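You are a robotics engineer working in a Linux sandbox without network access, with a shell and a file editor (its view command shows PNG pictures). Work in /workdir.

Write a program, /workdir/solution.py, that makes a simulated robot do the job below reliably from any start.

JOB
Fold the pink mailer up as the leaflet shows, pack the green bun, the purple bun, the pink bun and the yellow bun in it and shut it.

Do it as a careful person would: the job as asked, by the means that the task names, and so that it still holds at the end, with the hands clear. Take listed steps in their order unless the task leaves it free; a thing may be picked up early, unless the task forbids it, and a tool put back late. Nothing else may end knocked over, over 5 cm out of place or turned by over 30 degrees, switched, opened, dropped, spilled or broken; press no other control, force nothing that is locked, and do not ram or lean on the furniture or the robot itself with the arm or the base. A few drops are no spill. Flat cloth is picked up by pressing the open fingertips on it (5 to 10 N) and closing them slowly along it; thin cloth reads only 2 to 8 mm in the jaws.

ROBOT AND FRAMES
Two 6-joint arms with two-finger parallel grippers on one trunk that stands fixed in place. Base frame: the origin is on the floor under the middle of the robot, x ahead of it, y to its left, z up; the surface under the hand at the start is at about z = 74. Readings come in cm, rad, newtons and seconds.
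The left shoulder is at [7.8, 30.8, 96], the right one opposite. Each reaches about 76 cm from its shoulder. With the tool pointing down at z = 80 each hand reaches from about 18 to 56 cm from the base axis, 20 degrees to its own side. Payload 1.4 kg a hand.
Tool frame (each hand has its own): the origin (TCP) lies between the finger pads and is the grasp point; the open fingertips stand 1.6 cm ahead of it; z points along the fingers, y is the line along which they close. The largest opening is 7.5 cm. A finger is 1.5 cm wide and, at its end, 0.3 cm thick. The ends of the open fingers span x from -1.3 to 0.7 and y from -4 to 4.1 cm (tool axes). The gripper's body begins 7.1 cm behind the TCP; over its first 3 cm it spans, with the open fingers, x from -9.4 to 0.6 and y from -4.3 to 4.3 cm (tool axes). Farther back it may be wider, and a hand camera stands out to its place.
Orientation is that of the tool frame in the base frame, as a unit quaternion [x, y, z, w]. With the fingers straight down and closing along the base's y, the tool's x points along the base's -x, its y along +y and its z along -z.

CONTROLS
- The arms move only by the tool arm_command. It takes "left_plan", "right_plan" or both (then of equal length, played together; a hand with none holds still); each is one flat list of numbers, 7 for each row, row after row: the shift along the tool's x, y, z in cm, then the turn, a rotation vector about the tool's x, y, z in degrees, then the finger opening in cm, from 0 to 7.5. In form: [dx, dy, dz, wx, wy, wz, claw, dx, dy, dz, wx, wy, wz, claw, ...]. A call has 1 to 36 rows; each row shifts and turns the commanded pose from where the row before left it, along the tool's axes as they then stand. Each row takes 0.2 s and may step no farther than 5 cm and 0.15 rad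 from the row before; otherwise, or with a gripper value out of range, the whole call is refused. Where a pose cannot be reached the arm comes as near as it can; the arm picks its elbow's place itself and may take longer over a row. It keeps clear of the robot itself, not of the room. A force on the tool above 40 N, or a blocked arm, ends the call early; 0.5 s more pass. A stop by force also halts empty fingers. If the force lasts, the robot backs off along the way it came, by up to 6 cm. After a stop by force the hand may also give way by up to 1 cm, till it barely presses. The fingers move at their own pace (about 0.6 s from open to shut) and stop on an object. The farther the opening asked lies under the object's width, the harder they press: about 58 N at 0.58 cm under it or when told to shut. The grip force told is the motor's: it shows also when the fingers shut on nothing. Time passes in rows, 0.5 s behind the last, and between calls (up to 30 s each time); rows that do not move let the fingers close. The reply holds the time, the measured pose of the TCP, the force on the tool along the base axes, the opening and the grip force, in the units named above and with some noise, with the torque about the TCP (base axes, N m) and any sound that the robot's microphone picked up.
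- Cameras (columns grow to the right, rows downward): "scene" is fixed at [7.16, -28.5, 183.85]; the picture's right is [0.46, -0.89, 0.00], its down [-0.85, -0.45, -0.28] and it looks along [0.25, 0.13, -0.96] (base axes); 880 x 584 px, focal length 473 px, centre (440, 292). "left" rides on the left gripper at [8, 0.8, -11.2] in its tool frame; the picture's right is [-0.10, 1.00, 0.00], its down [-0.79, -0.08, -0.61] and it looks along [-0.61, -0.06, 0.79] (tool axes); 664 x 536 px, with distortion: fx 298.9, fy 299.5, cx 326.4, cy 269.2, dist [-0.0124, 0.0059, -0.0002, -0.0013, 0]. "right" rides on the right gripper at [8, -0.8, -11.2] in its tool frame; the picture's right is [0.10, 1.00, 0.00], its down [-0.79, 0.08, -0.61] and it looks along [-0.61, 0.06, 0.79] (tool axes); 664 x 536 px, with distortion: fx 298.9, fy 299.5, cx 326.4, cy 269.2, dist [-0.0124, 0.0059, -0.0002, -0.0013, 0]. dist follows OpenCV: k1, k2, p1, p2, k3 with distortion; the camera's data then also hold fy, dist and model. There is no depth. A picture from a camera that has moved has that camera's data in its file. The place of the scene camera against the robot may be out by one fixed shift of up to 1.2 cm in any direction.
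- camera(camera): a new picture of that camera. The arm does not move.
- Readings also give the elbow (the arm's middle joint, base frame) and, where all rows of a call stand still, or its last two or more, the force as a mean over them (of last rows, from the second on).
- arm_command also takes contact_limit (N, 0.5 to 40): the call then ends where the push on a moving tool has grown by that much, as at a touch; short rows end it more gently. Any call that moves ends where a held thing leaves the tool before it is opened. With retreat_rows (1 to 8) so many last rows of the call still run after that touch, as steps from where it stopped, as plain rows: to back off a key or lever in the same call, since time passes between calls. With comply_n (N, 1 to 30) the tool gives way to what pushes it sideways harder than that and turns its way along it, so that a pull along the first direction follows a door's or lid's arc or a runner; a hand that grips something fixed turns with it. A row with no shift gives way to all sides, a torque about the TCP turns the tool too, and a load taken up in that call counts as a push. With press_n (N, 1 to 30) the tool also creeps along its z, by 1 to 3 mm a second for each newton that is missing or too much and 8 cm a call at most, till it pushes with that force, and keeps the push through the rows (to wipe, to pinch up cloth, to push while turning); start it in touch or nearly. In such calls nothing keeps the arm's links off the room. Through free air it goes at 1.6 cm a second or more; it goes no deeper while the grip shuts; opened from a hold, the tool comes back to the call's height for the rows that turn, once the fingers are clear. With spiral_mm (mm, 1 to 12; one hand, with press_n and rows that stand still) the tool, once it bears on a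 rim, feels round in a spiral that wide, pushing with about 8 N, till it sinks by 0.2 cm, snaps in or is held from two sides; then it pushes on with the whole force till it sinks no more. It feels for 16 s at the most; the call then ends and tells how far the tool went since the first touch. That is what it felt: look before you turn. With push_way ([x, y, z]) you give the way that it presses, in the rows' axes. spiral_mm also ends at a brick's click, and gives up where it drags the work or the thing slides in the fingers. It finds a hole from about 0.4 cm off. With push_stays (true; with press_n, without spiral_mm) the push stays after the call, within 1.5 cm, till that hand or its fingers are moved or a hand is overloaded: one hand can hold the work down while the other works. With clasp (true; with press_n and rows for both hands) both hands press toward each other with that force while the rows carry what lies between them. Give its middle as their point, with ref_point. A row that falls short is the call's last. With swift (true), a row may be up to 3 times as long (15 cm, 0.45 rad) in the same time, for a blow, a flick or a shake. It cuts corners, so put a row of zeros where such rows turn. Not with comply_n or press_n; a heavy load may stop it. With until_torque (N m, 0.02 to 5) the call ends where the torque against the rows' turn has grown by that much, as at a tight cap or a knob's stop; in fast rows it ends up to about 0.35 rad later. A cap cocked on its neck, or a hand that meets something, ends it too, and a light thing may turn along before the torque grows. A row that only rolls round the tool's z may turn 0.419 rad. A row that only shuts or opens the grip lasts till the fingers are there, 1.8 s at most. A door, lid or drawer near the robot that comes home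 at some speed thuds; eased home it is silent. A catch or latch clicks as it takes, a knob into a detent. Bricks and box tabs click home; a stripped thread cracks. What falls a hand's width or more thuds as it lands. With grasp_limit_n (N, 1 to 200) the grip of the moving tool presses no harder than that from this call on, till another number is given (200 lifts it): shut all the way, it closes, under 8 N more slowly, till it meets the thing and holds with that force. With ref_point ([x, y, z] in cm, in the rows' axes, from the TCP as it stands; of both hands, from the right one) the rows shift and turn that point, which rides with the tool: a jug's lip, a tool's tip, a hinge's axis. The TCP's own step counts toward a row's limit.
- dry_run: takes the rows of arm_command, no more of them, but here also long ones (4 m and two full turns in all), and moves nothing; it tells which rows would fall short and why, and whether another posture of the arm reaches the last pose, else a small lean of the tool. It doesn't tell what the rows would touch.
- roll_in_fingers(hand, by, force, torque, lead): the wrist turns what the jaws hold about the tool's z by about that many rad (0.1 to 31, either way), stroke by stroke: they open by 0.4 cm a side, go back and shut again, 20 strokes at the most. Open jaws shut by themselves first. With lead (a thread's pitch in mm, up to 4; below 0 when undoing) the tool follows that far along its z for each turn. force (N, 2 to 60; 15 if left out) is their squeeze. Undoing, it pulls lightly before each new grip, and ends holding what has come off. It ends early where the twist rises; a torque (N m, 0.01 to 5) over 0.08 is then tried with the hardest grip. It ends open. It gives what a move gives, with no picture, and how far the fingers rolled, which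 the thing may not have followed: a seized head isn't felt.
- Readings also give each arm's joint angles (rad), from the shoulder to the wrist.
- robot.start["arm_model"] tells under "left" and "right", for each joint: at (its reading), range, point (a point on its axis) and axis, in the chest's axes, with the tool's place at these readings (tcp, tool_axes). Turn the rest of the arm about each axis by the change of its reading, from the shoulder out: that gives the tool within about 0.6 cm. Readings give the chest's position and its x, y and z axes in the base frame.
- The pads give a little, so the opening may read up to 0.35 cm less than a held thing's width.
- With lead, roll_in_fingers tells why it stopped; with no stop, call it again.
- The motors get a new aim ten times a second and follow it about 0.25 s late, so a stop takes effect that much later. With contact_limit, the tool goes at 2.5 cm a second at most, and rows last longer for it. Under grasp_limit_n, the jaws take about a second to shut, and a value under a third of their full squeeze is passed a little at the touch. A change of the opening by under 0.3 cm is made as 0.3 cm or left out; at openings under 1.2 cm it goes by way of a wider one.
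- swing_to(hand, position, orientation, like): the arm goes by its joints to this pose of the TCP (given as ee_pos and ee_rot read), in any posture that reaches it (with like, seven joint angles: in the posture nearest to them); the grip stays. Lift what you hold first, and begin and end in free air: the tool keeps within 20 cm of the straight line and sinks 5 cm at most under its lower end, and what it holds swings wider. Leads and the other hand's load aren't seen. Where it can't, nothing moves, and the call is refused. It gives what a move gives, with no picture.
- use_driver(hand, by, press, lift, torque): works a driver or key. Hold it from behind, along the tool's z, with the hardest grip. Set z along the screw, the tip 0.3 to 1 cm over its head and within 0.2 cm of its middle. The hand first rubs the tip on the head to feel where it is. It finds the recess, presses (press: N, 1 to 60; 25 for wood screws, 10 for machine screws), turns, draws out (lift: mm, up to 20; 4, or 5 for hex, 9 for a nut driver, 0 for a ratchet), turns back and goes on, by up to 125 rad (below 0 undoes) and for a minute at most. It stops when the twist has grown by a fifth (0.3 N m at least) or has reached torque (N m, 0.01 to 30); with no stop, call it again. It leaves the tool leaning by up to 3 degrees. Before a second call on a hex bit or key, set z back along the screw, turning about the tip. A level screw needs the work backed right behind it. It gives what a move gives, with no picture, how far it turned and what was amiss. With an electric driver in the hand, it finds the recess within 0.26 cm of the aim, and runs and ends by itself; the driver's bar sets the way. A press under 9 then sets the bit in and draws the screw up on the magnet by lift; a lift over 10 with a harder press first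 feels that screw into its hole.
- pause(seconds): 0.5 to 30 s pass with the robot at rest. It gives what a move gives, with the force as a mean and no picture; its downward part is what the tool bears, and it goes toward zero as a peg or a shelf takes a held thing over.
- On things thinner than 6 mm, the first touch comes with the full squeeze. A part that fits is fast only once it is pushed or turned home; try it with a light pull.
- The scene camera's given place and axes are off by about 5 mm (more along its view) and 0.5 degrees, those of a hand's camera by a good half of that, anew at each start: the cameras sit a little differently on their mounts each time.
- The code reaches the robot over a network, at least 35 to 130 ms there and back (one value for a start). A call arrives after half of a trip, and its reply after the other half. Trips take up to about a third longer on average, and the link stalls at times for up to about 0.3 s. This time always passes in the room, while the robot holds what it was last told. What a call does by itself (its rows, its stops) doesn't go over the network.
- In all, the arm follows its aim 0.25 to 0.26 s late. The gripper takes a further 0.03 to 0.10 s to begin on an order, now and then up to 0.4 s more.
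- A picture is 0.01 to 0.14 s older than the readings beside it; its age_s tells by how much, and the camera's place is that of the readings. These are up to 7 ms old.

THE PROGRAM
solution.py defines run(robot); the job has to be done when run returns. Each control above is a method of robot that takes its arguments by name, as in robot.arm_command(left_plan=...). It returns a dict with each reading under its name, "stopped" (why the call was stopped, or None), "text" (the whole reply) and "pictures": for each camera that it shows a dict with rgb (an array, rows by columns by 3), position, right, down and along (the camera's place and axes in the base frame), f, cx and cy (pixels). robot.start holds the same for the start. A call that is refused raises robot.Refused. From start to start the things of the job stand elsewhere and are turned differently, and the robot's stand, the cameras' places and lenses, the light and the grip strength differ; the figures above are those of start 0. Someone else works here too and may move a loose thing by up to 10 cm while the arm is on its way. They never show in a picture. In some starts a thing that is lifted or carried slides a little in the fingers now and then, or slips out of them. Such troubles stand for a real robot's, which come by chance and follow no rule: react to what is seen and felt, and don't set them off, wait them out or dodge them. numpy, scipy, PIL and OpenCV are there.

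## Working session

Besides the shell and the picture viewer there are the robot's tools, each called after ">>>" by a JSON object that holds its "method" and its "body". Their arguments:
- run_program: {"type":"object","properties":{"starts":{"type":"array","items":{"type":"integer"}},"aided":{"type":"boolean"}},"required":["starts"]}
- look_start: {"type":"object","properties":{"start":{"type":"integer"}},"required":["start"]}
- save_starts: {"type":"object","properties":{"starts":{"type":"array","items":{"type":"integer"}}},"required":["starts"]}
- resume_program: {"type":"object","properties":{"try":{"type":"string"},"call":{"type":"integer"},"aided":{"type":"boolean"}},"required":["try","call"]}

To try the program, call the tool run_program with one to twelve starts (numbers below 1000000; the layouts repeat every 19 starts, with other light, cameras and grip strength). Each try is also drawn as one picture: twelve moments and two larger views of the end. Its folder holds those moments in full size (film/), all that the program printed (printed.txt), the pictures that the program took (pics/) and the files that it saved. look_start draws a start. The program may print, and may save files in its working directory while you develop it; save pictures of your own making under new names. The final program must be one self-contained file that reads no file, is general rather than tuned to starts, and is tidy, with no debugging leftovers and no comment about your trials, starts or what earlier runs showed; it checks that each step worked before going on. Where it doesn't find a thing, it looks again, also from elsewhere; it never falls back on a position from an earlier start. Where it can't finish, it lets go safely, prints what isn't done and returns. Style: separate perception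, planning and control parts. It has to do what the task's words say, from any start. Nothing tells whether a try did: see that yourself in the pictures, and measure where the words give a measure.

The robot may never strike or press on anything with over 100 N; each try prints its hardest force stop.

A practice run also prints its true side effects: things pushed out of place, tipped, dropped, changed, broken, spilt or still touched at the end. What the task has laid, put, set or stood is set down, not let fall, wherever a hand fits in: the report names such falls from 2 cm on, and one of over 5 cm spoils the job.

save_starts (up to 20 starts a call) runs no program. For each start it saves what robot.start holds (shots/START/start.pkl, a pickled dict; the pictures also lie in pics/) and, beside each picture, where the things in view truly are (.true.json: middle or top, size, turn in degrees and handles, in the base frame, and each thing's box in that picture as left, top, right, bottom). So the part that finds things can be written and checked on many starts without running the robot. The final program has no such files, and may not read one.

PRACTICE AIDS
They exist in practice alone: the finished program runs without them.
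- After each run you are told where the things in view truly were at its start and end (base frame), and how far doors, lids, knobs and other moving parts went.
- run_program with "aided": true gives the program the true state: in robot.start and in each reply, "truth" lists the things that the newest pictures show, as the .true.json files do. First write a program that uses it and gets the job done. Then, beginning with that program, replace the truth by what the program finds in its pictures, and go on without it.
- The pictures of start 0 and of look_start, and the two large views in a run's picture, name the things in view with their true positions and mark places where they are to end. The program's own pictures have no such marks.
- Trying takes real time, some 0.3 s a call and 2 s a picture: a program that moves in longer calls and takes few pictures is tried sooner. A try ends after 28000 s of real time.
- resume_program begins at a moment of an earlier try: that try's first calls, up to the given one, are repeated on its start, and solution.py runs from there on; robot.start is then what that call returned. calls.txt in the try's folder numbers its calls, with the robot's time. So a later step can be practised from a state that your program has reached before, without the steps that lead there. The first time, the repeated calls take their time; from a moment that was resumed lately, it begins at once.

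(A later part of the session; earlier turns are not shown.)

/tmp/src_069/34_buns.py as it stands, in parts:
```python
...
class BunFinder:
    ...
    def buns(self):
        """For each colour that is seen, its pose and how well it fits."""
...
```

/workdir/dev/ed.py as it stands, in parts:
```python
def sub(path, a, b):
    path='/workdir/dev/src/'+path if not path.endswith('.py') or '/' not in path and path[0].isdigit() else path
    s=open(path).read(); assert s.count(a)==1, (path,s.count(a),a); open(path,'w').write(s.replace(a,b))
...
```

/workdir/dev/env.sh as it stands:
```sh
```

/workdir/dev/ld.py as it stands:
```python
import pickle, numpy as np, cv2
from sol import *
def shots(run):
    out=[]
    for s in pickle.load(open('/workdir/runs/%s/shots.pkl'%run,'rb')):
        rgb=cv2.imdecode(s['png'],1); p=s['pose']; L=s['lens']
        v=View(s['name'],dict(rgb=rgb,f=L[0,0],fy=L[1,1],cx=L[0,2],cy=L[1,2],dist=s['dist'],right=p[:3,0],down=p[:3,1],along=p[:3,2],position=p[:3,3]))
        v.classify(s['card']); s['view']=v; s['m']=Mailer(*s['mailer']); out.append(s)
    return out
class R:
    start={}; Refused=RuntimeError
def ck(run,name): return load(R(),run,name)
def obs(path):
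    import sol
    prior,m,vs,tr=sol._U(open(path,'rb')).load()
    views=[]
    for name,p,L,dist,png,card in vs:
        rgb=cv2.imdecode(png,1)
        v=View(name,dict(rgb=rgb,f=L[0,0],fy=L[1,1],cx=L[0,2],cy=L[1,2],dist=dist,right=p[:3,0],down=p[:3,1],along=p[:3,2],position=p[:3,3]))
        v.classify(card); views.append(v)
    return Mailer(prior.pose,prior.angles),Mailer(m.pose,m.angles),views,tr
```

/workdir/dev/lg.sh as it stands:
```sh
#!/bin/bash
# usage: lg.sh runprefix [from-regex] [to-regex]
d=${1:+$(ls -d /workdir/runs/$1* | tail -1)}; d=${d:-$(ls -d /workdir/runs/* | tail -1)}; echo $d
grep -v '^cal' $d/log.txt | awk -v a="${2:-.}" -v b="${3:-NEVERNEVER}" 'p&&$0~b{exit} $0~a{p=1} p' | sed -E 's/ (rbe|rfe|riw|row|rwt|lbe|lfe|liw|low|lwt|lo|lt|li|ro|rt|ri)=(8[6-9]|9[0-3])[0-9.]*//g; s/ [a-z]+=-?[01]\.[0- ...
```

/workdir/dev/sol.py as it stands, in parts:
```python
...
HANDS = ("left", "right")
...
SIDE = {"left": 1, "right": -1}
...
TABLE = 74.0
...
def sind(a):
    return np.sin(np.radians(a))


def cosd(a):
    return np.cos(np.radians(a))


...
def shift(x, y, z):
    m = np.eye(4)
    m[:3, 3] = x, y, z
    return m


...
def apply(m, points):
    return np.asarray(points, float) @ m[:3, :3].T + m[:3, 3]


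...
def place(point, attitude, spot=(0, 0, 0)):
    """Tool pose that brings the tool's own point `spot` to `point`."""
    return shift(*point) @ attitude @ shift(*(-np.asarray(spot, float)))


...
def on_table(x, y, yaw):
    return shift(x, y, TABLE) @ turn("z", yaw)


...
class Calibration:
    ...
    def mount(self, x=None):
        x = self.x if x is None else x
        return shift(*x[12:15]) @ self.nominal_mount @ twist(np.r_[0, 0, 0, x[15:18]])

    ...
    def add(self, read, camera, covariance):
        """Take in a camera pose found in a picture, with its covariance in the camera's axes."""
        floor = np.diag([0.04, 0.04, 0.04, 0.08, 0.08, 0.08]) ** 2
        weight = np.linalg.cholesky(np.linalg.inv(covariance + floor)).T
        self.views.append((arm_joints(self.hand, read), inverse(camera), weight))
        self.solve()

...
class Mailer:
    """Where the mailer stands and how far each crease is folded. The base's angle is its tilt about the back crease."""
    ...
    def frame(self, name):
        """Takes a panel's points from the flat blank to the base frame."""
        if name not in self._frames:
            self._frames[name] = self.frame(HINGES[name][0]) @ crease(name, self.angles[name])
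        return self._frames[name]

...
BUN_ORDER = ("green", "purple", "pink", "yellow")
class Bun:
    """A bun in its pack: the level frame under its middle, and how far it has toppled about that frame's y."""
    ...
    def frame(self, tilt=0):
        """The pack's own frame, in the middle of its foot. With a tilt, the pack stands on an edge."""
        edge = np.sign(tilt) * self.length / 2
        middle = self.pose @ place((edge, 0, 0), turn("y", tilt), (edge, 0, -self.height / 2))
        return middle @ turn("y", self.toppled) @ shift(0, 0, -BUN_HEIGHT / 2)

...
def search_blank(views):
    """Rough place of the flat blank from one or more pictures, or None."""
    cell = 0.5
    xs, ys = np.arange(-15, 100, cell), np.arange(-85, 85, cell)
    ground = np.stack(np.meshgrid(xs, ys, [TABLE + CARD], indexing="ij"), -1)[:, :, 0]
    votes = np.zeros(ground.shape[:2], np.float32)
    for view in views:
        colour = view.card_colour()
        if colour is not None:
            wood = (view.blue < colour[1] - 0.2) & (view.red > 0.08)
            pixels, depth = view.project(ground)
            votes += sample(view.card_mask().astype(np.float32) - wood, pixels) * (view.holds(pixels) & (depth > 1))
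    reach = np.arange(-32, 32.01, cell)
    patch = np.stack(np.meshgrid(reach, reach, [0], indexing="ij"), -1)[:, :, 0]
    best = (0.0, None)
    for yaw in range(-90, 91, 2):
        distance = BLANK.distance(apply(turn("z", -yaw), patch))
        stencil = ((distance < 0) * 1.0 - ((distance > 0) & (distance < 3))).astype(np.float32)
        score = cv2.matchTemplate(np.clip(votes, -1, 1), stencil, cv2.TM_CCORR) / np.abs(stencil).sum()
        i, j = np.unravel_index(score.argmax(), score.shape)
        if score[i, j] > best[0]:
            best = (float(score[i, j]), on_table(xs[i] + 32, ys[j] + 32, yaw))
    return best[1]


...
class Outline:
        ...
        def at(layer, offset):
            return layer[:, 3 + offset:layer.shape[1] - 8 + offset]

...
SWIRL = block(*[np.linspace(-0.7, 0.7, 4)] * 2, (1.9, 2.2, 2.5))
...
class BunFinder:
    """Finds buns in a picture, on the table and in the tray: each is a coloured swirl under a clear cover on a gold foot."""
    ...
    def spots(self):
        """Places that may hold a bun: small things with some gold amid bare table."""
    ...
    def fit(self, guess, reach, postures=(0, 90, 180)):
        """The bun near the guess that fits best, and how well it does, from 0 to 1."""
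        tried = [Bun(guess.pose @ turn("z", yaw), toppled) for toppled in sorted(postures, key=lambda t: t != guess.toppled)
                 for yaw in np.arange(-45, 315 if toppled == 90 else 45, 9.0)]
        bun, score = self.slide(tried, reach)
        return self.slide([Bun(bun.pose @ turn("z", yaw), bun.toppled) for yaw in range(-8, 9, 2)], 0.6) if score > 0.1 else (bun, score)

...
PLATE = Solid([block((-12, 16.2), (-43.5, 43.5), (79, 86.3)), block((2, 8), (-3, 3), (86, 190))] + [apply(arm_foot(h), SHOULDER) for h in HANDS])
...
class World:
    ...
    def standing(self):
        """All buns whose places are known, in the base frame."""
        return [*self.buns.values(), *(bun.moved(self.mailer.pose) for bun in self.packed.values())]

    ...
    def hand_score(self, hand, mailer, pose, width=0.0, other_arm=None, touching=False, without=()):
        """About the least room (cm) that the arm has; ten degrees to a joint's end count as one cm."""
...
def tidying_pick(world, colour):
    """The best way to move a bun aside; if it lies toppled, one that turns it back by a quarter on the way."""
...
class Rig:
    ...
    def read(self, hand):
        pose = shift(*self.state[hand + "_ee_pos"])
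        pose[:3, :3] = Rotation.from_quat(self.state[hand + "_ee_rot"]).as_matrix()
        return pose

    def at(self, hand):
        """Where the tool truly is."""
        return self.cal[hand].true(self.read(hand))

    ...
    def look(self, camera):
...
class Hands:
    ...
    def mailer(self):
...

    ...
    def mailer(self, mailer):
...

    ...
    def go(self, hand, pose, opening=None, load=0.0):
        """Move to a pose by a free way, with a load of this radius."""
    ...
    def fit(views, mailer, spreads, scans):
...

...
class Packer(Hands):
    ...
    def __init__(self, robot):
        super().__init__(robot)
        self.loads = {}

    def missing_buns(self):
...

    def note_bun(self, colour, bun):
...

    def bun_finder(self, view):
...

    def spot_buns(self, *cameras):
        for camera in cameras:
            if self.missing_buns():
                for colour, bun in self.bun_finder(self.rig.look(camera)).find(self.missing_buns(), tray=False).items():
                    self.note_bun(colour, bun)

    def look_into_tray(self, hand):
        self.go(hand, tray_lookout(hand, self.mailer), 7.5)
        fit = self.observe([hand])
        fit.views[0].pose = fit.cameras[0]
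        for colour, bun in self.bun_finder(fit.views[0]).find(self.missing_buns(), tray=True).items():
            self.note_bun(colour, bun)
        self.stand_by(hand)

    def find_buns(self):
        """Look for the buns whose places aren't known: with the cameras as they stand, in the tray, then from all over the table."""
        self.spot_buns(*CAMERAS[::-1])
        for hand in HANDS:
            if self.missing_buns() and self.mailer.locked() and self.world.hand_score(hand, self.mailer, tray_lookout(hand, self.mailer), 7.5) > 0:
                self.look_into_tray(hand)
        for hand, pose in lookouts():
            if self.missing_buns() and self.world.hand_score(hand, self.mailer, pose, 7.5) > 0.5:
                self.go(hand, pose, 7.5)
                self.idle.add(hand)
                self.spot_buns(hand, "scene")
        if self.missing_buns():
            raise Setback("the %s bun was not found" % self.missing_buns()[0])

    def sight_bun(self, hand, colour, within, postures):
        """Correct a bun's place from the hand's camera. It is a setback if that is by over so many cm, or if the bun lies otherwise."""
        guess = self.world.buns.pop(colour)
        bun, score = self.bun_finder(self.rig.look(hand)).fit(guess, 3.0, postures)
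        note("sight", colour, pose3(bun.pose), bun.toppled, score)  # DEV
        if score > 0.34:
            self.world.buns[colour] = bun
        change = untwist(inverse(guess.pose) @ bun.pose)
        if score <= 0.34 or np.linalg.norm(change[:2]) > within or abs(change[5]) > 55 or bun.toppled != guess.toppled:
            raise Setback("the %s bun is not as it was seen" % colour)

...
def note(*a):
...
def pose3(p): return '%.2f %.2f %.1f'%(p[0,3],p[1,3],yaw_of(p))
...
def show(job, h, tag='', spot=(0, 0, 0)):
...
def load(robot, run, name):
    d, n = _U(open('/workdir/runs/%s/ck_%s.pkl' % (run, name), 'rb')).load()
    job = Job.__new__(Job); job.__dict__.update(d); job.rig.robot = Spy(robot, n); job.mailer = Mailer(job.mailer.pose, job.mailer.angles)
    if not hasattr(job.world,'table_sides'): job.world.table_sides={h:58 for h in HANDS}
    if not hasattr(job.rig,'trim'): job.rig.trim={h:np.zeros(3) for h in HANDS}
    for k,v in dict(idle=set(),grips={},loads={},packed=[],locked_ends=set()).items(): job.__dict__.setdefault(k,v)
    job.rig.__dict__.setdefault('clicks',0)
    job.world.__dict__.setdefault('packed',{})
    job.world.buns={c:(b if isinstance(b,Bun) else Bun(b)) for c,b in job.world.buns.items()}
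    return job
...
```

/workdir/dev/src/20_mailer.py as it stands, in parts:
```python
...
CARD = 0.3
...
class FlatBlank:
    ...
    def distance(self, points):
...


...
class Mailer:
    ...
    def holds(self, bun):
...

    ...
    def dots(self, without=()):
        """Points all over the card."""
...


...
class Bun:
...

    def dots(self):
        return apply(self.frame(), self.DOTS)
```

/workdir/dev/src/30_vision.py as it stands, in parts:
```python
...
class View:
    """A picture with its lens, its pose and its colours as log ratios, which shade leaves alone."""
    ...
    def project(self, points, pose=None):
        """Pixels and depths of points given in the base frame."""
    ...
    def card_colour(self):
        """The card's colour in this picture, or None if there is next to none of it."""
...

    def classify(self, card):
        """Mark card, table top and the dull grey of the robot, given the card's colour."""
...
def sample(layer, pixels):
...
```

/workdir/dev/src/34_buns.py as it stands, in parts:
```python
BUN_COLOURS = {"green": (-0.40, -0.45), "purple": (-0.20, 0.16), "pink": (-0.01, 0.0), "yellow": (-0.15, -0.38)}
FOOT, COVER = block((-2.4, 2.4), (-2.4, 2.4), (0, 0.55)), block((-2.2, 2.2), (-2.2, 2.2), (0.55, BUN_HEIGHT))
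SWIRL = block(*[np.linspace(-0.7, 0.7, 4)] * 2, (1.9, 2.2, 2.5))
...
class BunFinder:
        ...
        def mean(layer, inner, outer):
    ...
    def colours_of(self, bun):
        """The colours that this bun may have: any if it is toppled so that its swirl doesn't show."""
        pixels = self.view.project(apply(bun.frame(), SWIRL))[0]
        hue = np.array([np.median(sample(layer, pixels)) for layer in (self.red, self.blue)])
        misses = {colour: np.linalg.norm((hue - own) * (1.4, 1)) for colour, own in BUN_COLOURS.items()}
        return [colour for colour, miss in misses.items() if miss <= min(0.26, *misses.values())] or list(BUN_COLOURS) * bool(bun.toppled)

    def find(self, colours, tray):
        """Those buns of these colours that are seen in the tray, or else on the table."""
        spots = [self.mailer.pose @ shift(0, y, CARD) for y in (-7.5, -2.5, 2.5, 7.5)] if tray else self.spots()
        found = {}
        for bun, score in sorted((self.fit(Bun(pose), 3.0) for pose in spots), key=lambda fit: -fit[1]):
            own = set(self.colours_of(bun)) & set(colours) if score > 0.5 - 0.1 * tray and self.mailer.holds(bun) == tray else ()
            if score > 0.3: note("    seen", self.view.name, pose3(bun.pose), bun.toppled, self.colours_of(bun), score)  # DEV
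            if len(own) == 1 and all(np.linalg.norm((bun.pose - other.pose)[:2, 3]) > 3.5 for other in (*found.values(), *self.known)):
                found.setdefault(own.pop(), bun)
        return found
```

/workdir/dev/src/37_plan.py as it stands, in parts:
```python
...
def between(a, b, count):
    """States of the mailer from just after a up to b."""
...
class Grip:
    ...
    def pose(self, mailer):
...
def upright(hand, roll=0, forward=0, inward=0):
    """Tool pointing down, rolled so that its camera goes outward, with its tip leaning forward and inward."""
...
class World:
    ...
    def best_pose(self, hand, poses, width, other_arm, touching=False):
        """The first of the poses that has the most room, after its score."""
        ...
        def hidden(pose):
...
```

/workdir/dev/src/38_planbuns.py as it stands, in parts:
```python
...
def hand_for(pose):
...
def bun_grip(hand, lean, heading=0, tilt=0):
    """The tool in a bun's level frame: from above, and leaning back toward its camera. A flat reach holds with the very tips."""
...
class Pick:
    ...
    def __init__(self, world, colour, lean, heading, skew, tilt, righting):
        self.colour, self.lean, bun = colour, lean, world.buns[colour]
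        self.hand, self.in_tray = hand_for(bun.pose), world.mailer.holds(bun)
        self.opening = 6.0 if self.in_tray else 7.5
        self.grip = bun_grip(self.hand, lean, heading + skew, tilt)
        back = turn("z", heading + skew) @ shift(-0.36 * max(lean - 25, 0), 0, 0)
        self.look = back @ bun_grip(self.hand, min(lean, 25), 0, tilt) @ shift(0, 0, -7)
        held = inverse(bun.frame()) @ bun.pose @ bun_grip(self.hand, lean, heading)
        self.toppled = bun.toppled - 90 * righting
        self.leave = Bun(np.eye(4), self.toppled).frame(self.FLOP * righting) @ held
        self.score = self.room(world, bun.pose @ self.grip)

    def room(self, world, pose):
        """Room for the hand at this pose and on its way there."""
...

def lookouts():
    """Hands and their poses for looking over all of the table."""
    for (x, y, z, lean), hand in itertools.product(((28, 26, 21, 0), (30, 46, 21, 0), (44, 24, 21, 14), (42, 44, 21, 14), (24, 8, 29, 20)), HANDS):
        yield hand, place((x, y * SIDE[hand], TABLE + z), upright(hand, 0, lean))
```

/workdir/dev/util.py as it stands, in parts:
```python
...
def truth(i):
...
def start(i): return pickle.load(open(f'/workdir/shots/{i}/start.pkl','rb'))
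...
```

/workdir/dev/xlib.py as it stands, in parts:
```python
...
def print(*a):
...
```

```bash
cd /workdir/dev; . ./env.sh; cat >> ld.py <<'E'
import json
def pic(run,name,card=None):
    j=json.load(open('/workdir/runs/%s/pics/%s.json'%(run,name))); j['rgb']=cv2.imread('/workdir/runs/%s/pics/%s.png'%(run,name))[...,::-1].copy()
    v=View(name.split('_')[1],j); v.classify(card or v.card_colour()); return v
E
head -c 600 /workdir/runs/076_start11/pics/042_left.json; echo; cat > t1.py <<'E'
from ld import *
job=ck('076_start11','find_mailer')
for n in ('038_scene','042_left'):
    v=pic('076_start11',n,job.rig.card_colour[n.split('_')[1]]); f=BunFinder(v,job.mailer,[],[])
    for p in f.spots():
        b,s=f.fit(Bun(p),3.0)
        if s>0.4:
            px=v.project(apply(b.frame(),SWIRL))[0]
            ring=v.project(apply(b.pose,np.array([(4.5*cosd(a),4.5*sind(a),0) for a in range(0,360,10)])))[0]
            w=sample(v.wood,ring)>0.5
            print(n,pose3(b.pose),'%.2f'%s,[round(float(np.median(sample(l,px))),2) for l in (f.red,f.blue,v.light)],'ring',[round(float(np.median(sample(l,ring)[w])),2) for l in (f.red,f.blue,v.light)],'table',[round(float(np.median(l[v.wood>0])),2) for l in (f.red,f.blue,v.light)])
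E
python3 t1.py; grep -n "class World" -A75 src/37_plan.py
```

```text
{"position": [19.44, 24.67, 106.13], "right": [0.0774, 0.997, -0.0016], "down": [0.7752, -0.0592, 0.6288], "along": [0.6269, -0.05, -0.7775], "f": 298.9, "cx": 326.4, "cy": 269.2, "fy": 299.5, "dist": [-0.0124, 0.0059, -0.0002, -0.0013, 0], "model": "radial", "age_s": 0.043}
038_scene 56.53 -35.88 -2.0 0.74 [0.06, 0.03, 4.82] ring [-0.05, -0.34, 4.47] table [-0.05, -0.33, 4.53]
038_scene 34.42 18.17 -25.0 0.84 [-0.18, 0.2, 4.72] ring [-0.06, -0.31, 4.73] table [-0.05, -0.33, 4.53]
038_scene 18.99 20.32 4.0 0.50 [-0.32, -0.15, 4.53] ring [-0.07, -0.32, 4.26] table [-0.05, -0.33, 4.53]
038_scene 56.57 -35.88 -2.0 0.73 [0.06, 0.03, 4.83] ring [-0.05, -0.34, 4.47] table [-0.05, -0.33, 4.53]
038_scene 32.74 -42.01 -41.0 0.41 [-0.28, -0.06, 4.14] ring [-0.05, -0.32, 4.55] table [-0.05, -0.33, 4.53]
67:class World:
68-    """What is known of the things on the table, and how well a move would fit among them. Packed buns are in the mailer's frame."""
69-    AMPLE = 1.5
70-
71-    def __init__(self, cal):
72-        self.cal = cal
73-        self.mailer = None
74-        self.leaflet = np.zeros((0, 3))
75-        self.table_edge, self.table_sides = 26.0, dict.fromkeys(HANDS, 54.0)
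76-        self.buns, self.packed = {}, {}
77-
78-    def standing(self):
79-        """All buns whose places are known, in the base frame."""
80-        return [*self.buns.values(), *(bun.moved(self.mailer.pose) for bun in self.packed.values())]
81-
82-    def things(self, without=()):
83-        return np.vstack([self.leaflet] + [bun.dots() for name, bun in self.buns.items() if name not in without])
84-
85-    def arm(self, hand, pose, width):
86-        q = self.cal[hand].joints_for(pose)
87-        return None if q is None else whole_arm_balls(self.cal[hand].frames(q), width)
88-
89-    def hand_score(self, hand, mailer, pose, width=0.0, other_arm=None, touching=False, without=()):
90-        """About the least room (cm) that the arm has; ten degrees to a joint's end count as one cm."""
91-        q = self.cal[hand].joints_for(pose)
92-        margin = joint_margin(q)
93-        if margin < -10:
94-            return margin / 10
95-        card = mailer.dots(without)
96-        card = card[apply(inverse(pose), card)[:, 2] < (-1.5 if touching else -0.5)]
97-        packed = [bun.moved(mailer.pose).dots() for bun in self.packed.values()]
98-        gaps = Room(self.cal[hand], np.vstack([card, self.things(without), *packed]), other_arm).gaps(q, width)
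99-        gaps["hand"] += 1.0
100-        gaps["table"] += 2.0 if touching else 0.5
101-        return min(self.AMPLE, margin / 10, *gaps.values())
102-
103-    def best_pose(self, hand, poses, width, other_arm, touching=False):
104-        """The first of the poses that has the most room, after its score."""
105-        scored = [(self.hand_score(hand, self.mailer, pose, width, other_arm, touching) - 0.01 * i, pose) for i, pose in enumerate(poses)]
106-        return max(scored, key=lambda found: found[0])
107-
108-    def least_hiding(self, hand, eye, points):
109-        """A resting pose in which the arm hides few of these points from an eye."""
110-        ways = (points - eye) / np.linalg.norm(points - eye, axis=1)[:, None]
111-
112-        def hidden(pose):
113-            centres, radii = self.arm(hand, pose, 7.5)
114-            off = ((centres - eye) ** 2).sum(1)[:, None] - ((centres - eye) @ ways.T) ** 2
115-            return (off < (radii[:, None] + 1) ** 2).any(0).mean()
116-
117-        poses = [parked(hand)] + [place((x, y * SIDE[hand], 97), upright(hand)) for x, y in ((8, 49), (-2, 46), (24, 6))]
118-        return poses[int(np.argmin([hidden(pose) + 0.05 * i for i, pose in enumerate(poses)]))]
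119-
120-    def reach_score(self, hand, mailer, poses, other_arm=None):
121-        """The same for a hand whose room at the mailer itself doesn't depend on where that stands."""
122-        card, room, scores = mailer.dots()[::3], Room(self.cal[hand], self.things(), other_arm), [self.AMPLE]
123-        for pose in poses:
124-            q = self.cal[hand].joints_for(pose)
125-            scores.append(joint_margin(q) / 10)
126-            if scores[-1] > -1:
127-                gaps = dict(room.gaps(q, 2.0), table=self.AMPLE)
128-                scores += [*gaps.values(), gap_to_balls(*arm_balls(self.cal[hand].frames(q)), card)]
129-        return min(scores)
130-
131-    def stand_score(self, mailer):
132-        """The least room (cm) between the mailer and the other things or the table's edge."""
133-        dots = mailer.dots()[::2]
134-        base = apply(mailer.pose, DOTS["base"][:4])
135-        near = cKDTree(self.things()).query(dots, distance_upper_bound=4)[0].min() - 1.0
136-        near = min(near, Solid([np.vstack([self.leaflet, self.leaflet - (0, 0, 20)])]).distance(dots).min() - 1.0)
137-        return min(self.AMPLE, near, PLATE.distance(dots).min(), base[:, 0].min() - self.table_edge + 1.5)
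138-
139-    def best_stand(self, hand, wish, score):
140-        """The place near the wished one (given for the right hand) that `score` likes best."""
141-        def rated(change):
142-            return score(mirrored(hand, *(np.array(wish) + change))) - 0.02 * np.linalg.norm(change * (1, 0.7, 0.4))Traceback (most recent call last):
  File "/workdir/dev/t1.py", line 4, in <module>
    v=pic('076_start11',n,job.rig.card_colour[n.split('_')[1]]); f=BunFinder(v,job.mailer,[],[])
  File "/workdir/dev/ld.py", line 25, in pic
    v=View(name.split('_')[1],j); v.classify(card or v.card_colour()); return v
                                             ^^^^^^^^^^^^^^^^^^^^^^^
ValueError: The truth value of an array with more than one element is ambiguous. Use a.any() or a.all()
```

```bash
cd /workdir/dev; . ./env.sh; sed -i 's/v.classify(card or v.card_colour())/v.classify(v.card_colour() if card is None else card)/' ld.py; cat > e1.py <<'E'
from ed import *
sub('34_buns.py','''FOOT, COVER =''','''BARE_COVER = np.array([-0.29, -0.02])
FOOT, COVER =''')
sub('34_buns.py','''        """The colours that this bun may have: any if it is toppled so that its swirl doesn't show."""''',
'''        """The colours that this bun may have: any if it is toppled so that its swirl doesn't show. In shade the swirl is paler."""''')
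sub('34_buns.py','''        misses = {colour: np.linalg.norm((hue - own) * (1.4, 1)) for colour, own in BUN_COLOURS.items()}
''','''        misses = {colour: min(np.linalg.norm((hue - own - pale * (BARE_COVER - own)) * (1.4, 1)) + 0.08 * pale for pale in (0, 0.3, 0.6))
                  for colour, own in BUN_COLOURS.items()}
''')
between('34_buns.py','    def find(self, colours, tray):','        return found','''    def find(self, colours, tray):
        """Those buns of these colours that are seen in the tray, or else on the table, and further things that might be buns."""
        spots = [self.mailer.pose @ shift(0, y, CARD) for y in (-7.5, -2.5, 2.5, 7.5)] if tray else self.spots()
        found, doubtful = {}, []
        for bun, score in sorted((self.fit(Bun(pose), 3.0) for pose in spots), key=lambda fit: -fit[1]):
            if score > 0.3: note("    seen", self.view.name, pose3(bun.pose), bun.toppled, self.colours_of(bun), score)  # DEV
            if score > 0.4 and self.mailer.holds(bun) == tray and bun.apart_from([*found.values(), *doubtful, *self.known]):
                own = set(self.colours_of(bun)) & set(colours) - set(found)
                if len(own) == 1 and (tray or score > 0.5):
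                    found[own.pop()] = bun
                else:
                    doubtful.append(bun)
''')
sub('34_buns.py','        return found\n','        return found, doubtful\n')
sub('20_mailer.py','''    def dots(self):
        return apply(self.frame(), self.DOTS)
''','''    def dots(self):
        return apply(self.frame(), self.DOTS)

    def apart_from(self, others):
        return all(np.linalg.norm((self.pose - other.pose)[:2, 3]) > 3.5 for other in others)
''')
sub('37_plan.py','''    def least_hiding(''','''    def seen_share(self, hand, pose, bun):
        """The share of a bun that the robot's own stand doesn't hide from the hand's camera."""
        lines = np.linspace((pose @ self.cal[hand].mount())[:3, 3], apply(bun.frame(), COVER), 16)
        return float((PLATE.distance(lines.reshape(-1, 3)).reshape(16, -1).min(0) > 0).mean())

    def least_hiding(''')
sub('38_planbuns.py','''        self.score = self.room(world, bun.pose @ self.grip)
''','''        hidden = [1 - world.seen_share(self.hand, bun.pose @ pose, bun) for pose in (self.look, self.grip)]
        self.score = self.room(world, bun.pose @ self.grip) - 0.4 * hidden[0] - 0.15 * hidden[1]
''')
between('38_planbuns.py','def lookouts():','upright(hand, 0, lean))','''def close_lookout(world, bun):
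    """A hand and its pose for a near look at this place."""
    hand = hand_for(bun.pose)
    poses = [on_table(*bun.pose[:2, 3], heading) @ bun_grip(hand, lean) @ shift(0, 0, -12)
             for lean in (0, 25) for heading in (0, 45, -45, 90, -90, 135, -135, 180)]
    return hand, world.best_pose(hand, [pose for pose in poses if world.seen_share(hand, pose, bun) == 1] or poses, 7.5, None)[1]


def lookouts(world, hints):
    """Hands and their poses for looking at the places that are hinted at, then over all of the table and along its near edge."""
    while hints:
        yield close_lookout(world, hints.pop(0))
    for (x, y, z, lean), hand in itertools.product(((28, 26, 21, 0), (30, 46, 21, 0), (44, 24, 21, 14), (42, 44, 21, 14), (24, 8, 29, 20)), HANDS):
        yield hand, place((x, y * SIDE[hand], TABLE + z), upright(hand, 0, lean))
    for y in (12, -12, 30, -30, 47, -47):
        yield close_lookout(world, Bun(on_table(20, y, 0)))
#END''')
sub('38_planbuns.py','#ENDupright(hand, 0, lean))\n','') if '#ENDupright' in open('src/38_planbuns.py').read() else None
E
cat ed.py; python3 e1.py; tail -25 src/38_planbuns.py; tail -18 src/34_buns.py
```

```text
def sub(path, a, b):
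    path='/workdir/dev/src/'+path if not path.endswith('.py') or '/' not in path and path[0].isdigit() else path
    s=open(path).read(); assert s.count(a)==1, (path,s.count(a),a); open(path,'w').write(s.replace(a,b))
def between(path, a, b, new):
    path='/workdir/dev/src/'+path
    s=open(path).read(); i=s.index(a); j=s.index(b,i) if b else len(s); open(path,'w').write(s[:i]+new+s[j:])


def tray_lookout(hand, mailer):
    """From here the hand's camera sees all of the tray's floor."""
    return over_berth(hand, mailer, 0, 5 * SIDE[hand], 11.0, 0.0)


def close_lookout(world, bun):
    """A hand and its pose for a near look at this place."""
    hand = hand_for(bun.pose)
    poses = [on_table(*bun.pose[:2, 3], heading) @ bun_grip(hand, lean) @ shift(0, 0, -12)
             for lean in (0, 25) for heading in (0, 45, -45, 90, -90, 135, -135, 180)]
    return hand, world.best_pose(hand, [pose for pose in poses if world.seen_share(hand, pose, bun) == 1] or poses, 7.5, None)[1]


def lookouts(world, hints):
    """Hands and their poses for looking at the places that are hinted at, then over all of the table and along its near edge."""
    while hints:
        yield close_lookout(world, hints.pop(0))
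    for (x, y, z, lean), hand in itertools.product(((28, 26, 21, 0), (30, 46, 21, 0), (44, 24, 21, 14), (42, 44, 21, 14), (24, 8, 29, 20)), HANDS):
        yield hand, place((x, y * SIDE[hand], TABLE + z), upright(hand, 0, lean))
    for y in (12, -12, 30, -30, 47, -47):
        yield close_lookout(world, Bun(on_table(20, y, 0)))


                  for colour, own in BUN_COLOURS.items()}
        return [colour for colour, miss in misses.items() if miss <= min(0.26, *misses.values())] or list(BUN_COLOURS) * bool(bun.toppled)

    def find(self, colours, tray):
        """Those buns of these colours that are seen in the tray, or else on the table, and further things that might be buns."""
        spots = [self.mailer.pose @ shift(0, y, CARD) for y in (-7.5, -2.5, 2.5, 7.5)] if tray else self.spots()
        found, doubtful = {}, []
        for bun, score in sorted((self.fit(Bun(pose), 3.0) for pose in spots), key=lambda fit: -fit[1]):
            if score > 0.3: note("    seen", self.view.name, pose3(bun.pose), bun.toppled, self.colours_of(bun), score)  # DEV
            if score > 0.4 and self.mailer.holds(bun) == tray and bun.apart_from([*found.values(), *doubtful, *self.known]):
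                own = set(self.colours_of(bun)) & set(colours) - set(found)
                if len(own) == 1 and (tray or score > 0.5):
                    found[own.pop()] = bun
                else:
                    doubtful.append(bun)
        return found, doubtful
```

```bash
cd /workdir/dev; . ./env.sh; cat > e1.py <<'E'
from ed import *
between('38_planbuns.py','def lookouts(world, hints):',None,'''def lookouts(world, hints):
    """Hands and their poses for looking over all of the table. The places that are hinted at, also meanwhile, come first."""
    places = ((28, 26, 21, 0), (30, 46, 21, 0), (44, 24, 21, 14), (42, 44, 21, 14), (24, 8, 29, 20))
    waiting = [(hand, place((x, y * SIDE[hand], TABLE + z), upright(hand, 0, lean))) for x, y, z, lean in places for hand in HANDS]
    waiting += [close_lookout(world, Bun(on_table(20, y, 0))) for y in (12, -12, 30, -30, 47, -47)]
    visited = []
    while waiting:
        fresh = [bun for bun in hints if bun.apart_from(visited + world.standing()) and len(visited) < 6]
        visited += fresh[:1]
        yield close_lookout(world, fresh[0]) if fresh else waiting.pop(0)


''')
sub('70_pack.py','''        self.loads = {}
''','''        self.loads, self.hints = {}, []
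''')
between('70_pack.py','    def spot_buns(','    def look_into_tray','''    def spot_buns(self, *cameras):
        for camera in cameras:
            if self.missing_buns():
                found, doubtful = self.bun_finder(self.rig.look(camera)).find(self.missing_buns(), tray=False)
                self.hints += doubtful
                for colour, bun in found.items():
                    self.note_bun(colour, bun)

''')
sub('70_pack.py','tray=True).items()','tray=True)[0].items()')
between('70_pack.py','        for hand, pose in lookouts():','        if self.missing_buns():\n            raise','''        for hand, pose in itertools.takewhile(lambda _: self.missing_buns(), lookouts(self.world, self.hints)):
            if self.world.hand_score(hand, self.mailer, pose, 7.5) > 0.5:
                self.go(hand, pose, 7.5)
                self.idle.add(hand)
                self.spot_buns(hand, "scene")
        self.hints.clear()
''')
sub('70_pack.py','''        guess = self.world.buns.pop(colour)
''','''        if self.world.seen_share(hand, self.rig.at(hand), self.world.buns[colour]) < 0.6:
            return
        guess = self.world.buns.pop(colour)
''')
sub('70_pack.py','''            self.world.buns[colour] = bun
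        change =''','''            self.world.buns[colour] = bun
        else:
            self.hints.append(guess)
        change =''')
E
python3 e1.py; sed -i 's/dict(idle=set(),grips={},loads={},/dict(idle=set(),grips={},loads={},hints=[],/' devtail.py; ./build.sh x_full.py; cat > t1.py <<'E'
from ld import *
import time
for run,names in (('076_start11',('038_scene','042_left')),('076_start15',('039_scene','119_scene','104_right'))):
  job=ck(run,'find_mailer')
  for n in names:
    v=pic(run,n,job.rig.card_colour[n.split('_')[1]]); f=BunFinder(v,job.mailer,[],[])
    a,b=f.find(BUN_ORDER,False); print(n,{c:pose3(x.pose) for c,x in a.items()},[(pose3(x.pose),f.colours_of(x)) for x in b])
  w=job.world; t=time.time()
  for h,p in lookouts(w,[Bun(on_table(19,-44.5,33)),Bun(on_table(19.3,20.1,0))]): print(h[0],p[:3,3],'%.2f'%w.hand_score(h,w.mailer,p,7.5),end='; ')
  print(time.time()-t)
  for x,y,yaw in ((19,-44.5,33),(19.3,20.1,4),(20,30,40)):
    w.buns={'pink':Bun(on_table(x,y,yaw))}; p=tidying_pick(w,'pink'); b=w.buns['pink']
    print(x,y,'%.2f'%p.score,p.lean,(b.pose@p.grip@w.cal[p.hand].mount())[:3,3],[w.seen_share(p.hand,b.pose@q,b) for q in (p.look,p.grip)])
E
python3 t1.py; cat > tb3.py <<'E'
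from sol import *
import util,sys
for i in range(19):
    st=util.start(i); th=util.truth(i); line=[]
    for cam in ('scene','left','right'):
        v=View(cam,st['pictures'][cam]); c=v.card_colour()
        if c is None: continue
        v.classify(c); f=BunFinder(v,Mailer(on_table(35,0,0)),[],[])
        a,b=f.find(BUN_ORDER,False)
        for col,bun in a.items():
            t=th.get(col+' bun'); d=np.hypot(*(bun.pose[:2,3]-t['centre'][:2])) if t else 99
            line.append(cam[0]+':'+col[:2]+('' if d<4 else '!!%.0f'%d))
        line+=['?']*len(b)
    print(i,' '.join(line),flush=True)
E
python3 tb3.py
```

```text
038_scene {'purple': '34.42 18.17 -25.0', 'pink': '56.53 -35.88 -2.0', 'green': '18.99 20.32 4.0'} [('32.74 -42.01 -41.0', ['purple'])]
042_left {'purple': '35.36 18.02 -25.0'} []
r [ 22.93 -40.57  88.2 ] 0.96; l [19.51 20.31 89.5 ] 0.64; l [28. 26. 95.] 1.50; r [ 28. -26.  95.] 1.50; l [30. 46. 95.] 1.50; r [ 30. -46.  95.] 1.50; l [44. 24. 95.] 1.50; r [ 44. -24.  95.] 1.50; l [42. 44. 95.] 1.50; r [ 42. -44.  95.] 1.50; l [ 24.   8. 103.] 0.72; r [ 24.  -8. 103.] 1.44; l [23.93 15.93 88.2 ] 1.50; r [ 23.93 -15.93  88.2 ] 1.14; l [20.  30.3 89.5] 0.29; r [ 19.79 -30.21  89.5 ] 0.45; l [19.79 46.79 89.5 ] 1.50; r [ 19.79 -46.79  89.5 ] 1.50; 0.10786008834838867
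19 -44.5 0.86 -20 [ 16.14 -41.86  90.63] [1.0, 0.75]
19.3 20.1 0.57 -20 [15.59 20.56 90.93] [1.0, 0.625]
20 30 0.08 -30 [18.65 30.36 91.36] [1.0, 1.0]
039_scene {'green': '28.18 31.48 34.0', 'purple': '51.21 16.47 -38.0', 'yellow': '53.54 -33.06 25.0', 'pink': '19.54 -48.41 32.0'} []
119_scene {'purple': '50.70 43.45 2.0', 'yellow': '44.86 -53.00 -7.0'} []
104_right {'pink': '18.23 -45.83 36.0'} []
r [ 22.93 -40.57  88.2 ] 0.77; l [19.3 20.4 89.5] 0.78; l [28. 26. 95.] 1.50; r [ 28. -26.  95.] 1.50; l [30. 46. 95.] 1.50; r [ 30. -46.  95.] 1.50; l [44. 24. 95.] 1.50; r [ 44. -24.  95.] 1.50; l [42. 44. 95.] 1.50; r [ 42. -44.  95.] 1.50; l [ 24.   8. 103.] 1.27; r [ 24.  -8. 103.] 1.40; l [23.93 15.93 88.2 ] 1.25; r [ 23.93 -15.93  88.2 ] 1.14; l [19.79 30.21 89.5 ] 0.72; r [ 19.79 -30.21  89.5 ] 0.50; l [20.  46.7 89.5] 1.50; r [ 19.79 -46.79  89.5 ] 1.50; 0.11377501487731934
19 -44.5 0.86 -30 [ 17.69 -43.59  90.93] [1.0, 1.0]
19.3 20.1 0.85 -20 [15.39 20.51 91.19] [1.0, 0.5]
20 30 0.28 -30 [18.51 30.28 91.65] [1.0, 1.0]
0 s:gr s:pu s:ye s:pi l:gr r:gr r:pi
1 s:pi s:gr s:ye l:pu l:pi l:gr r:gr r:ye
2 s:gr s:ye s:pu ? ? l:pu r:ye r:pi r:gr!!4 r:pu
3 s:gr s:ye s:pu l:pu l:pi!!7 r:pi r:gr!!5
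4 s:gr s:pu s:ye s:pi l:gr!!4 l:pi!!5 r:pi r:pu
5 s:pu s:gr r:gr r:pu!!5 r:pi r:ye
6 s:pu s:pi ? r:gr!!5 r:ye r:pi
7 s:pu s:ye s:pi s:gr r:ye r:gr
8 s:pu s:gr s:ye l:pu r:pi r:gr
9 s:gr s:pu l:gr l:pi!!5 r:ye r:pi
10 s:gr s:pu s:ye s:pi l:pu!!4 ? ? r:pu!!8
11 s:ye s:pi ? l:pu ? r:ye ?
12 s:pu s:gr ? l:gr l:pu l:pi r:ye r:pi
13 s:ye s:pi s:gr l:gr l:pu ? r:ye
14 s:gr s:pu s:pi r:pu r:ye r:gr ?
15 s:gr s:pu s:ye ? l:gr l:ye r:ye r:pu
16 s:pu s:gr s:pi ? l:gr ? ? r:ye r:pu!!12 ?
17 s:gr s:pu s:pi l:pu l:gr r:ye r:pi r:pu!!7
18 s:gr s:pu s:ye l:gr l:pi ? r:ye
```

```bash
cd /workdir/dev; . ./env.sh; sed -i 's/on_table(20, y, 0))) for y in (12, -12, 30, -30, 47, -47)/on_table(x, y * s, 0))) for x, y in ((20, 12), (20, 47), (23, 30)) for s in (1, -1)/' src/38_planbuns.py; for s in 7 9 12 16 17 18; do echo "== $s"; W=150 ./lg.sh 076_start$s | grep -A1 "^found.*True" | grep -v "^--" | grep -v "^found" | grep bun | cut -c1-110; done; W=190 ./lg.sh 076_start12 | sed -n '/## raise the front and back walls 0/,/checkpoint raise_front/p' | cut -c1-190
```

```text
== 7
    green bun [34.2, 1.2, 76.3] in box [0.85 2.79 2.3 ] yaw 1 tilt 0
    purple bun [33.9, 6.6, 76.3] in box [1.04 8.18 2.3 ] yaw 0 tilt 0
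    pink bun [33.9, -4.9, 76.3] in box [ 1.26 -3.18  2.3 ] yaw -3 tilt 0
    yellow bun [33.2, -9.9, 76.3] in box [ 0.8 -8.2  2.3] yaw 1 tilt 0
== 9
    green bun [35.5, 2.5, 76.3] in box [1.05 2.98 2.3 ] yaw -1 tilt 0
    purple bun [34.8, 7.1, 76.3] in box [0.7 7.6 2.3] yaw -1 tilt 0
    pink bun [34.6, -3.2, 76.3] in box [ 0.8 -2.6  2.3] yaw -2 tilt 0
    yellow bun [34.4, -8.7, 76.3] in box [ 0.94 -8.08  2.3 ] yaw 0 tilt 0
== 12
    green bun [33.8, 2.8, 76.3] in box [1.09 2.46 2.3 ] yaw 0 tilt 0
    purple bun [33.1, 8.5, 76.3] in box [0.79 8.18 2.3 ] yaw 0 tilt 0
    pink bun [33.5, -3.0, 76.3] in box [ 0.88 -3.33  2.3 ] yaw -1 tilt 0
    yellow bun [33.5, -7.5, 76.3] in box [ 0.83 -7.83  2.3 ] yaw -1 tilt 0
== 16
    green bun [33.5, 3.8, 76.3] in box [0.85 2.82 2.3 ] yaw -1 tilt 0
    purple bun [33.2, 8.9, 76.3] in box [0.68 8.05 2.3 ] yaw 0 tilt 0
    pink bun [32.6, -2.2, 76.3] in box [ 0.86 -3.06  2.3 ] yaw 0 tilt 0
    yellow bun [32.1, -7.3, 76.3] in box [ 0.92 -8.06  2.3 ] yaw -2 tilt 0
== 17
    green bun [35.1, 4.7, 76.3] in box [1.09 3.24 2.3 ] yaw 0 tilt 0
    purple bun [34.7, 10.0, 76.3] in box [0.9  8.54 2.3 ] yaw 2 tilt 0
    pink bun [33.8, -1.6, 76.3] in box [ 0.66 -3.19  2.3 ] yaw 1 tilt 0
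    yellow bun [33.7, -6.8, 76.3] in box [ 0.89 -8.37  2.3 ] yaw 1 tilt 0
== 18
    green bun [32.8, 3.3, 76.3] in box [0.95 2.92 2.3 ] yaw 0 tilt 0
    purple bun [32.3, 8.7, 76.3] in box [1.1 8.3 2.3] yaw 0 tilt 0
    pink bun [31.7, -2.7, 76.3] in box [ 0.7 -3.1  2.3] yaw 0 tilt 0
    yellow bun [31.4, -7.7, 76.3] in box [ 0.84 -7.99  2.3 ] yaw -1 tilt 0
## raise the front and back walls 0
scoop left 1.26
t103 #85 hold 0.02 r p 8.0 -6.9 1.9 e 0.06 0.06 0.66 F -1 -1 14 | (29.2 -5.6 27) 
t106 #87 see l 28.65 -5.46 27.0 moved [ 0.07 -0.06  0.05] share 0.91/70  | (29.2 -5.6 27) 
t107 #88 table -0.11 l p 7.8 15.7 1.8 e -0.06 0.11 0.39 F 2 2 23 | (29.2 -5.6 27) 
t112 #89 poked l p 8.0 12.3 4.8 e 0.07 -0.02 -0.24 F -0 0 -1 | (29.2 -5.6 27) 
t114 #91 see l 28.65 -5.48 26.9 moved [-0.01 -0.03 -0.03] share 0.90/72  | (29.2 -5.6 27) 
XX Setback('the crease of the left back ear stands at only 0 degrees') raise_walls:2132 lift_back_wall:2065 poke:2054 expect:2016
## raise the front and back walls 1
t118 #94 see s 28.58 -5.37 27.0 moved [-0.02  0.13  0.1 ] share 0.75/108 f=7 rfe=104 rbe=104 | (29.2 -5.5 27) 
t125 #99 see lrs 28.31 -5.33 26.9 moved [-0.22  0.16 -0.15] share 0.86/493  | (29.2 -5.5 27) 
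scoop left 1.20
t133 #102 hold 0.04 r p 8.0 -7.0 1.9 e 0.12 0.03 0.67 F -0 0 15 | (29.2 -5.5 27) 
t136 #104 see l 28.63 -5.45 26.9 moved [ 0.22 -0.25  0.07] share 0.90/70  | (29.2 -5.5 27) 
t138 #105 table -0.07 l p 7.8 15.7 1.9 e -0.11 0.10 0.43 F 0 2 20 | (29.2 -5.5 27) 
t142 #106 poked l p 7.7 13.9 4.6 e -0.17 1.56 -0.47 F 1 4 1 | (29.2 -5.5 27) lbe=34.4
t143 #108 see l 28.68 -5.39 27.0 moved [0.07 0.03 0.05] share 0.91/71 lbe=11 | (29.2 -5.5 27) lbe=12.0
t149 #111 pinch 0.22 l p 8.3 14.6 2.6 e -0.10 -0.01 0.01 F -0 1 1 | (29.2 -5.6 27) lbe=48.1
stand [34 -4  0] [28.  4. -3.] 1.24
t156 #114 led w 0.22 l p 8.6 14.5 2.8 e 0.22 -0.11 0.17 F -1 0 -0 | (29.1 -4.4 4) lbe=47.0
t160 #115 led w 0.22 l p 3.8 14.9 3.7 e -0.64 -0.31 0.02 F -0 0 4 | (28.6 -4.9 5 tilt1) bw=69.3 lbe=31.5
t168 #117 led w 0.22 l p 6.5 15.1 3.7 e 0.16 -0.04 0.03 F -1 -0 1 | (29.3 -4.6 4) bw=41.5 lbe=34.4
stand [35 -6  8] [35. -6.  8.] 1.50
t172 #118 led w 0.22 l p 6.3 15.1 3.8 e -0.10 -0.04 -0.01 F -1 -1 1 | (35.5 5.4 -7) bw=40.4 lbe=34.4
t173 #119 led w 0.22 l p 5.1 14.8 3.9 e -0.10 -0.29 0.13 F 2 1 2 | (35.5 5.0 -5) bw=58.5 lbe=32.5
t178 #121 see r 35.07 4.84 -5.3 moved [ 0.46 -1.13  2.42] share 0.74/145 b=58 lbe=34 | (35.6 5.0 -5) lbe=31.9
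t182 #123 pinch 0.22 r p 7.4 -15.9 4.0 e 0.01 0.10 0.25 F 2 -1 4 | (35.6 5.0 -5) lbe=32.0
t187 #126 led w 0.22 r p 5.9 -15.8 4.4 e -0.31 0.18 0.28 F 1 -1 1 | (35.2 5.3 -5 tilt1) bw=72.5
stand [37  0  0] [37.  0.  0.] 1.50
t190 #127 led w 0.22 r p 5.7 -15.6 4.9 e -0.57 0.43 0.54 F -2 0 1 | (37.3 1.1 -2 tilt3) bw=69.7 fw=2.3 rbe=-2.0
t194 #128 led w 0.24 r p 1.9 -15.0 4.2 e -0.40 0.92 0.90 F -1 -0 7 | (36.4 1.6 2 tilt5) bw=134.2 fw=4.8 rbe=-10.7 rlw=-4.2 row=2.6
t194 #129 peak r p 1.9 -15.0 4.2 e -0.40 0.92 0.90 F -1 -0 7 | (36.4 1.6 2 tilt5) bw=134.4 fw=4.7 rbe=-10.8 rlw=-4.3 row=2.6
t206 #131 led w 0.19 r p 6.1 -15.8 4.7 e 0.04 0.17 0.36 F -2 1 0 | (37.3 0.8 0) bw=78.2
== checkpoint back call 131 t 206.30 (37.3 0.8 0) bw=78.2
stand [ 36  -8 -22] [ 33. -10. -25.] 0.81
t210 #132 led w 0.19 r p 6.0 -15.9 4.7 e 0.01 0.05 0.25 F 1 0 -1 | (33.4 -9.5 -24) bw=77.0
t212 #133 led w 0.19 r p 8.2 -15.8 3.4 e 0.02 0.17 0.30 F -0 0 1 | (34.1 -9.7 -25 tilt26) bw=70.2
t216 #136 see ls 33.08 -9.01 -25.3 moved [-0.26  1.08 -0.22] share 0.67/294 b=24 b=67 lbe=22 | (34.0 -9.7 -25 tilt26) bw=70.1
t219 #138 pinch 0.22 l p -7.6 15.9 6.7 e 0.22 -0.05 0.37 F -1 1 2 | (34.0 -9.7 -25 tilt24) lbe=3.0 lfe=3.0
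t227 #141 led w 0.22 l p -6.3 15.7 4.8 e 1.16 -0.26 1.08 F -0 0 3 | (34.1 -10.4 -27 tilt9) bw=68.5 fw=39.7 lbe=3.0
t228 #142 led w 0.22 l p -5.1 15.8 4.7 e 0.97 -0.20 0.51 F -2 0 3 | (34.0 -10.3 -27 tilt5) bw=68.5 fw=65.8 lbe=3.0
stand [36  8 10] [36.  8. 10.] 0.17
t231 #143 led w 0.22 l p -5.8 15.0 5.1 e 0.30 -0.96 0.71 F 1 -1 1 | (33.3 -10.3 -23 tilt7) bw=68.5 fw=65.5 lbe=3.0 lfe=-8.1
t235 #144 led w 0.22 l p -1.9 15.4 3.7 e 0.42 -0.48 0.45 F 1 0 4 | (36.1 -10.2 -10 tilt2) bw=68.5 fw=138.3 lbe=3.2 lfe=-11.0 rfe=-2.8
t235 #145 peak l p -1.9 15.4 3.7 e 0.42 -0.48 0.45 F 1 0 4 | (36.1 -10.2 -10 tilt2) bw=68.5 fw=138.5 lbe=3.2 lfe=-11.0 rfe=-3.0
t247 #147 led w 0.22 l p -5.8 15.8 4.4 e -0.09 -0.15 0.04 F 2 -0 -0 | (35.3 -9.4 -9 tilt1) bw=69.2 fw=82.0 lbe=3.2
stand [38  0  0] [38.  0.  0.] 1.50
t249 #148 led w 0.22 l p -5.6 15.6 4.5 e 0.10 -0.44 0.07 F -0 0 -0 | (37.0 -1.8 -6 tilt1) bw=69.2 fw=82.1 lbe=3.2 lfe=-6.3
t253 #153 see lrs 36.23 -1.62 -6.7 moved [-1.91 -1.3  -6.39] share 0.61/642 f=68 b=66 l=3 lbe=8 rfe=5 | (37.0 -1.8 -6)
XX Setback('the crease of the front stands at only 68 degrees') raise_walls:2149 expect:2016
## raise the front and back walls 2
t253 #156 see srl 36.17 -1.64 -6.7 moved [-0.06 -0.02 -0.04] share 0.73/781 f=83 b=67 | (37.0 -1.8 -6)
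t260 #161 see lrs 36.14 -1.67 -6.8 moved [-0.03 -0.04 -0.03] share 0.73/792 f=83 b=67 | (37.0 -1.8 -6)
== checkpoint raise_front_and_back_walls call 161 t 260.20 (37.0 -1.8 -6)
```

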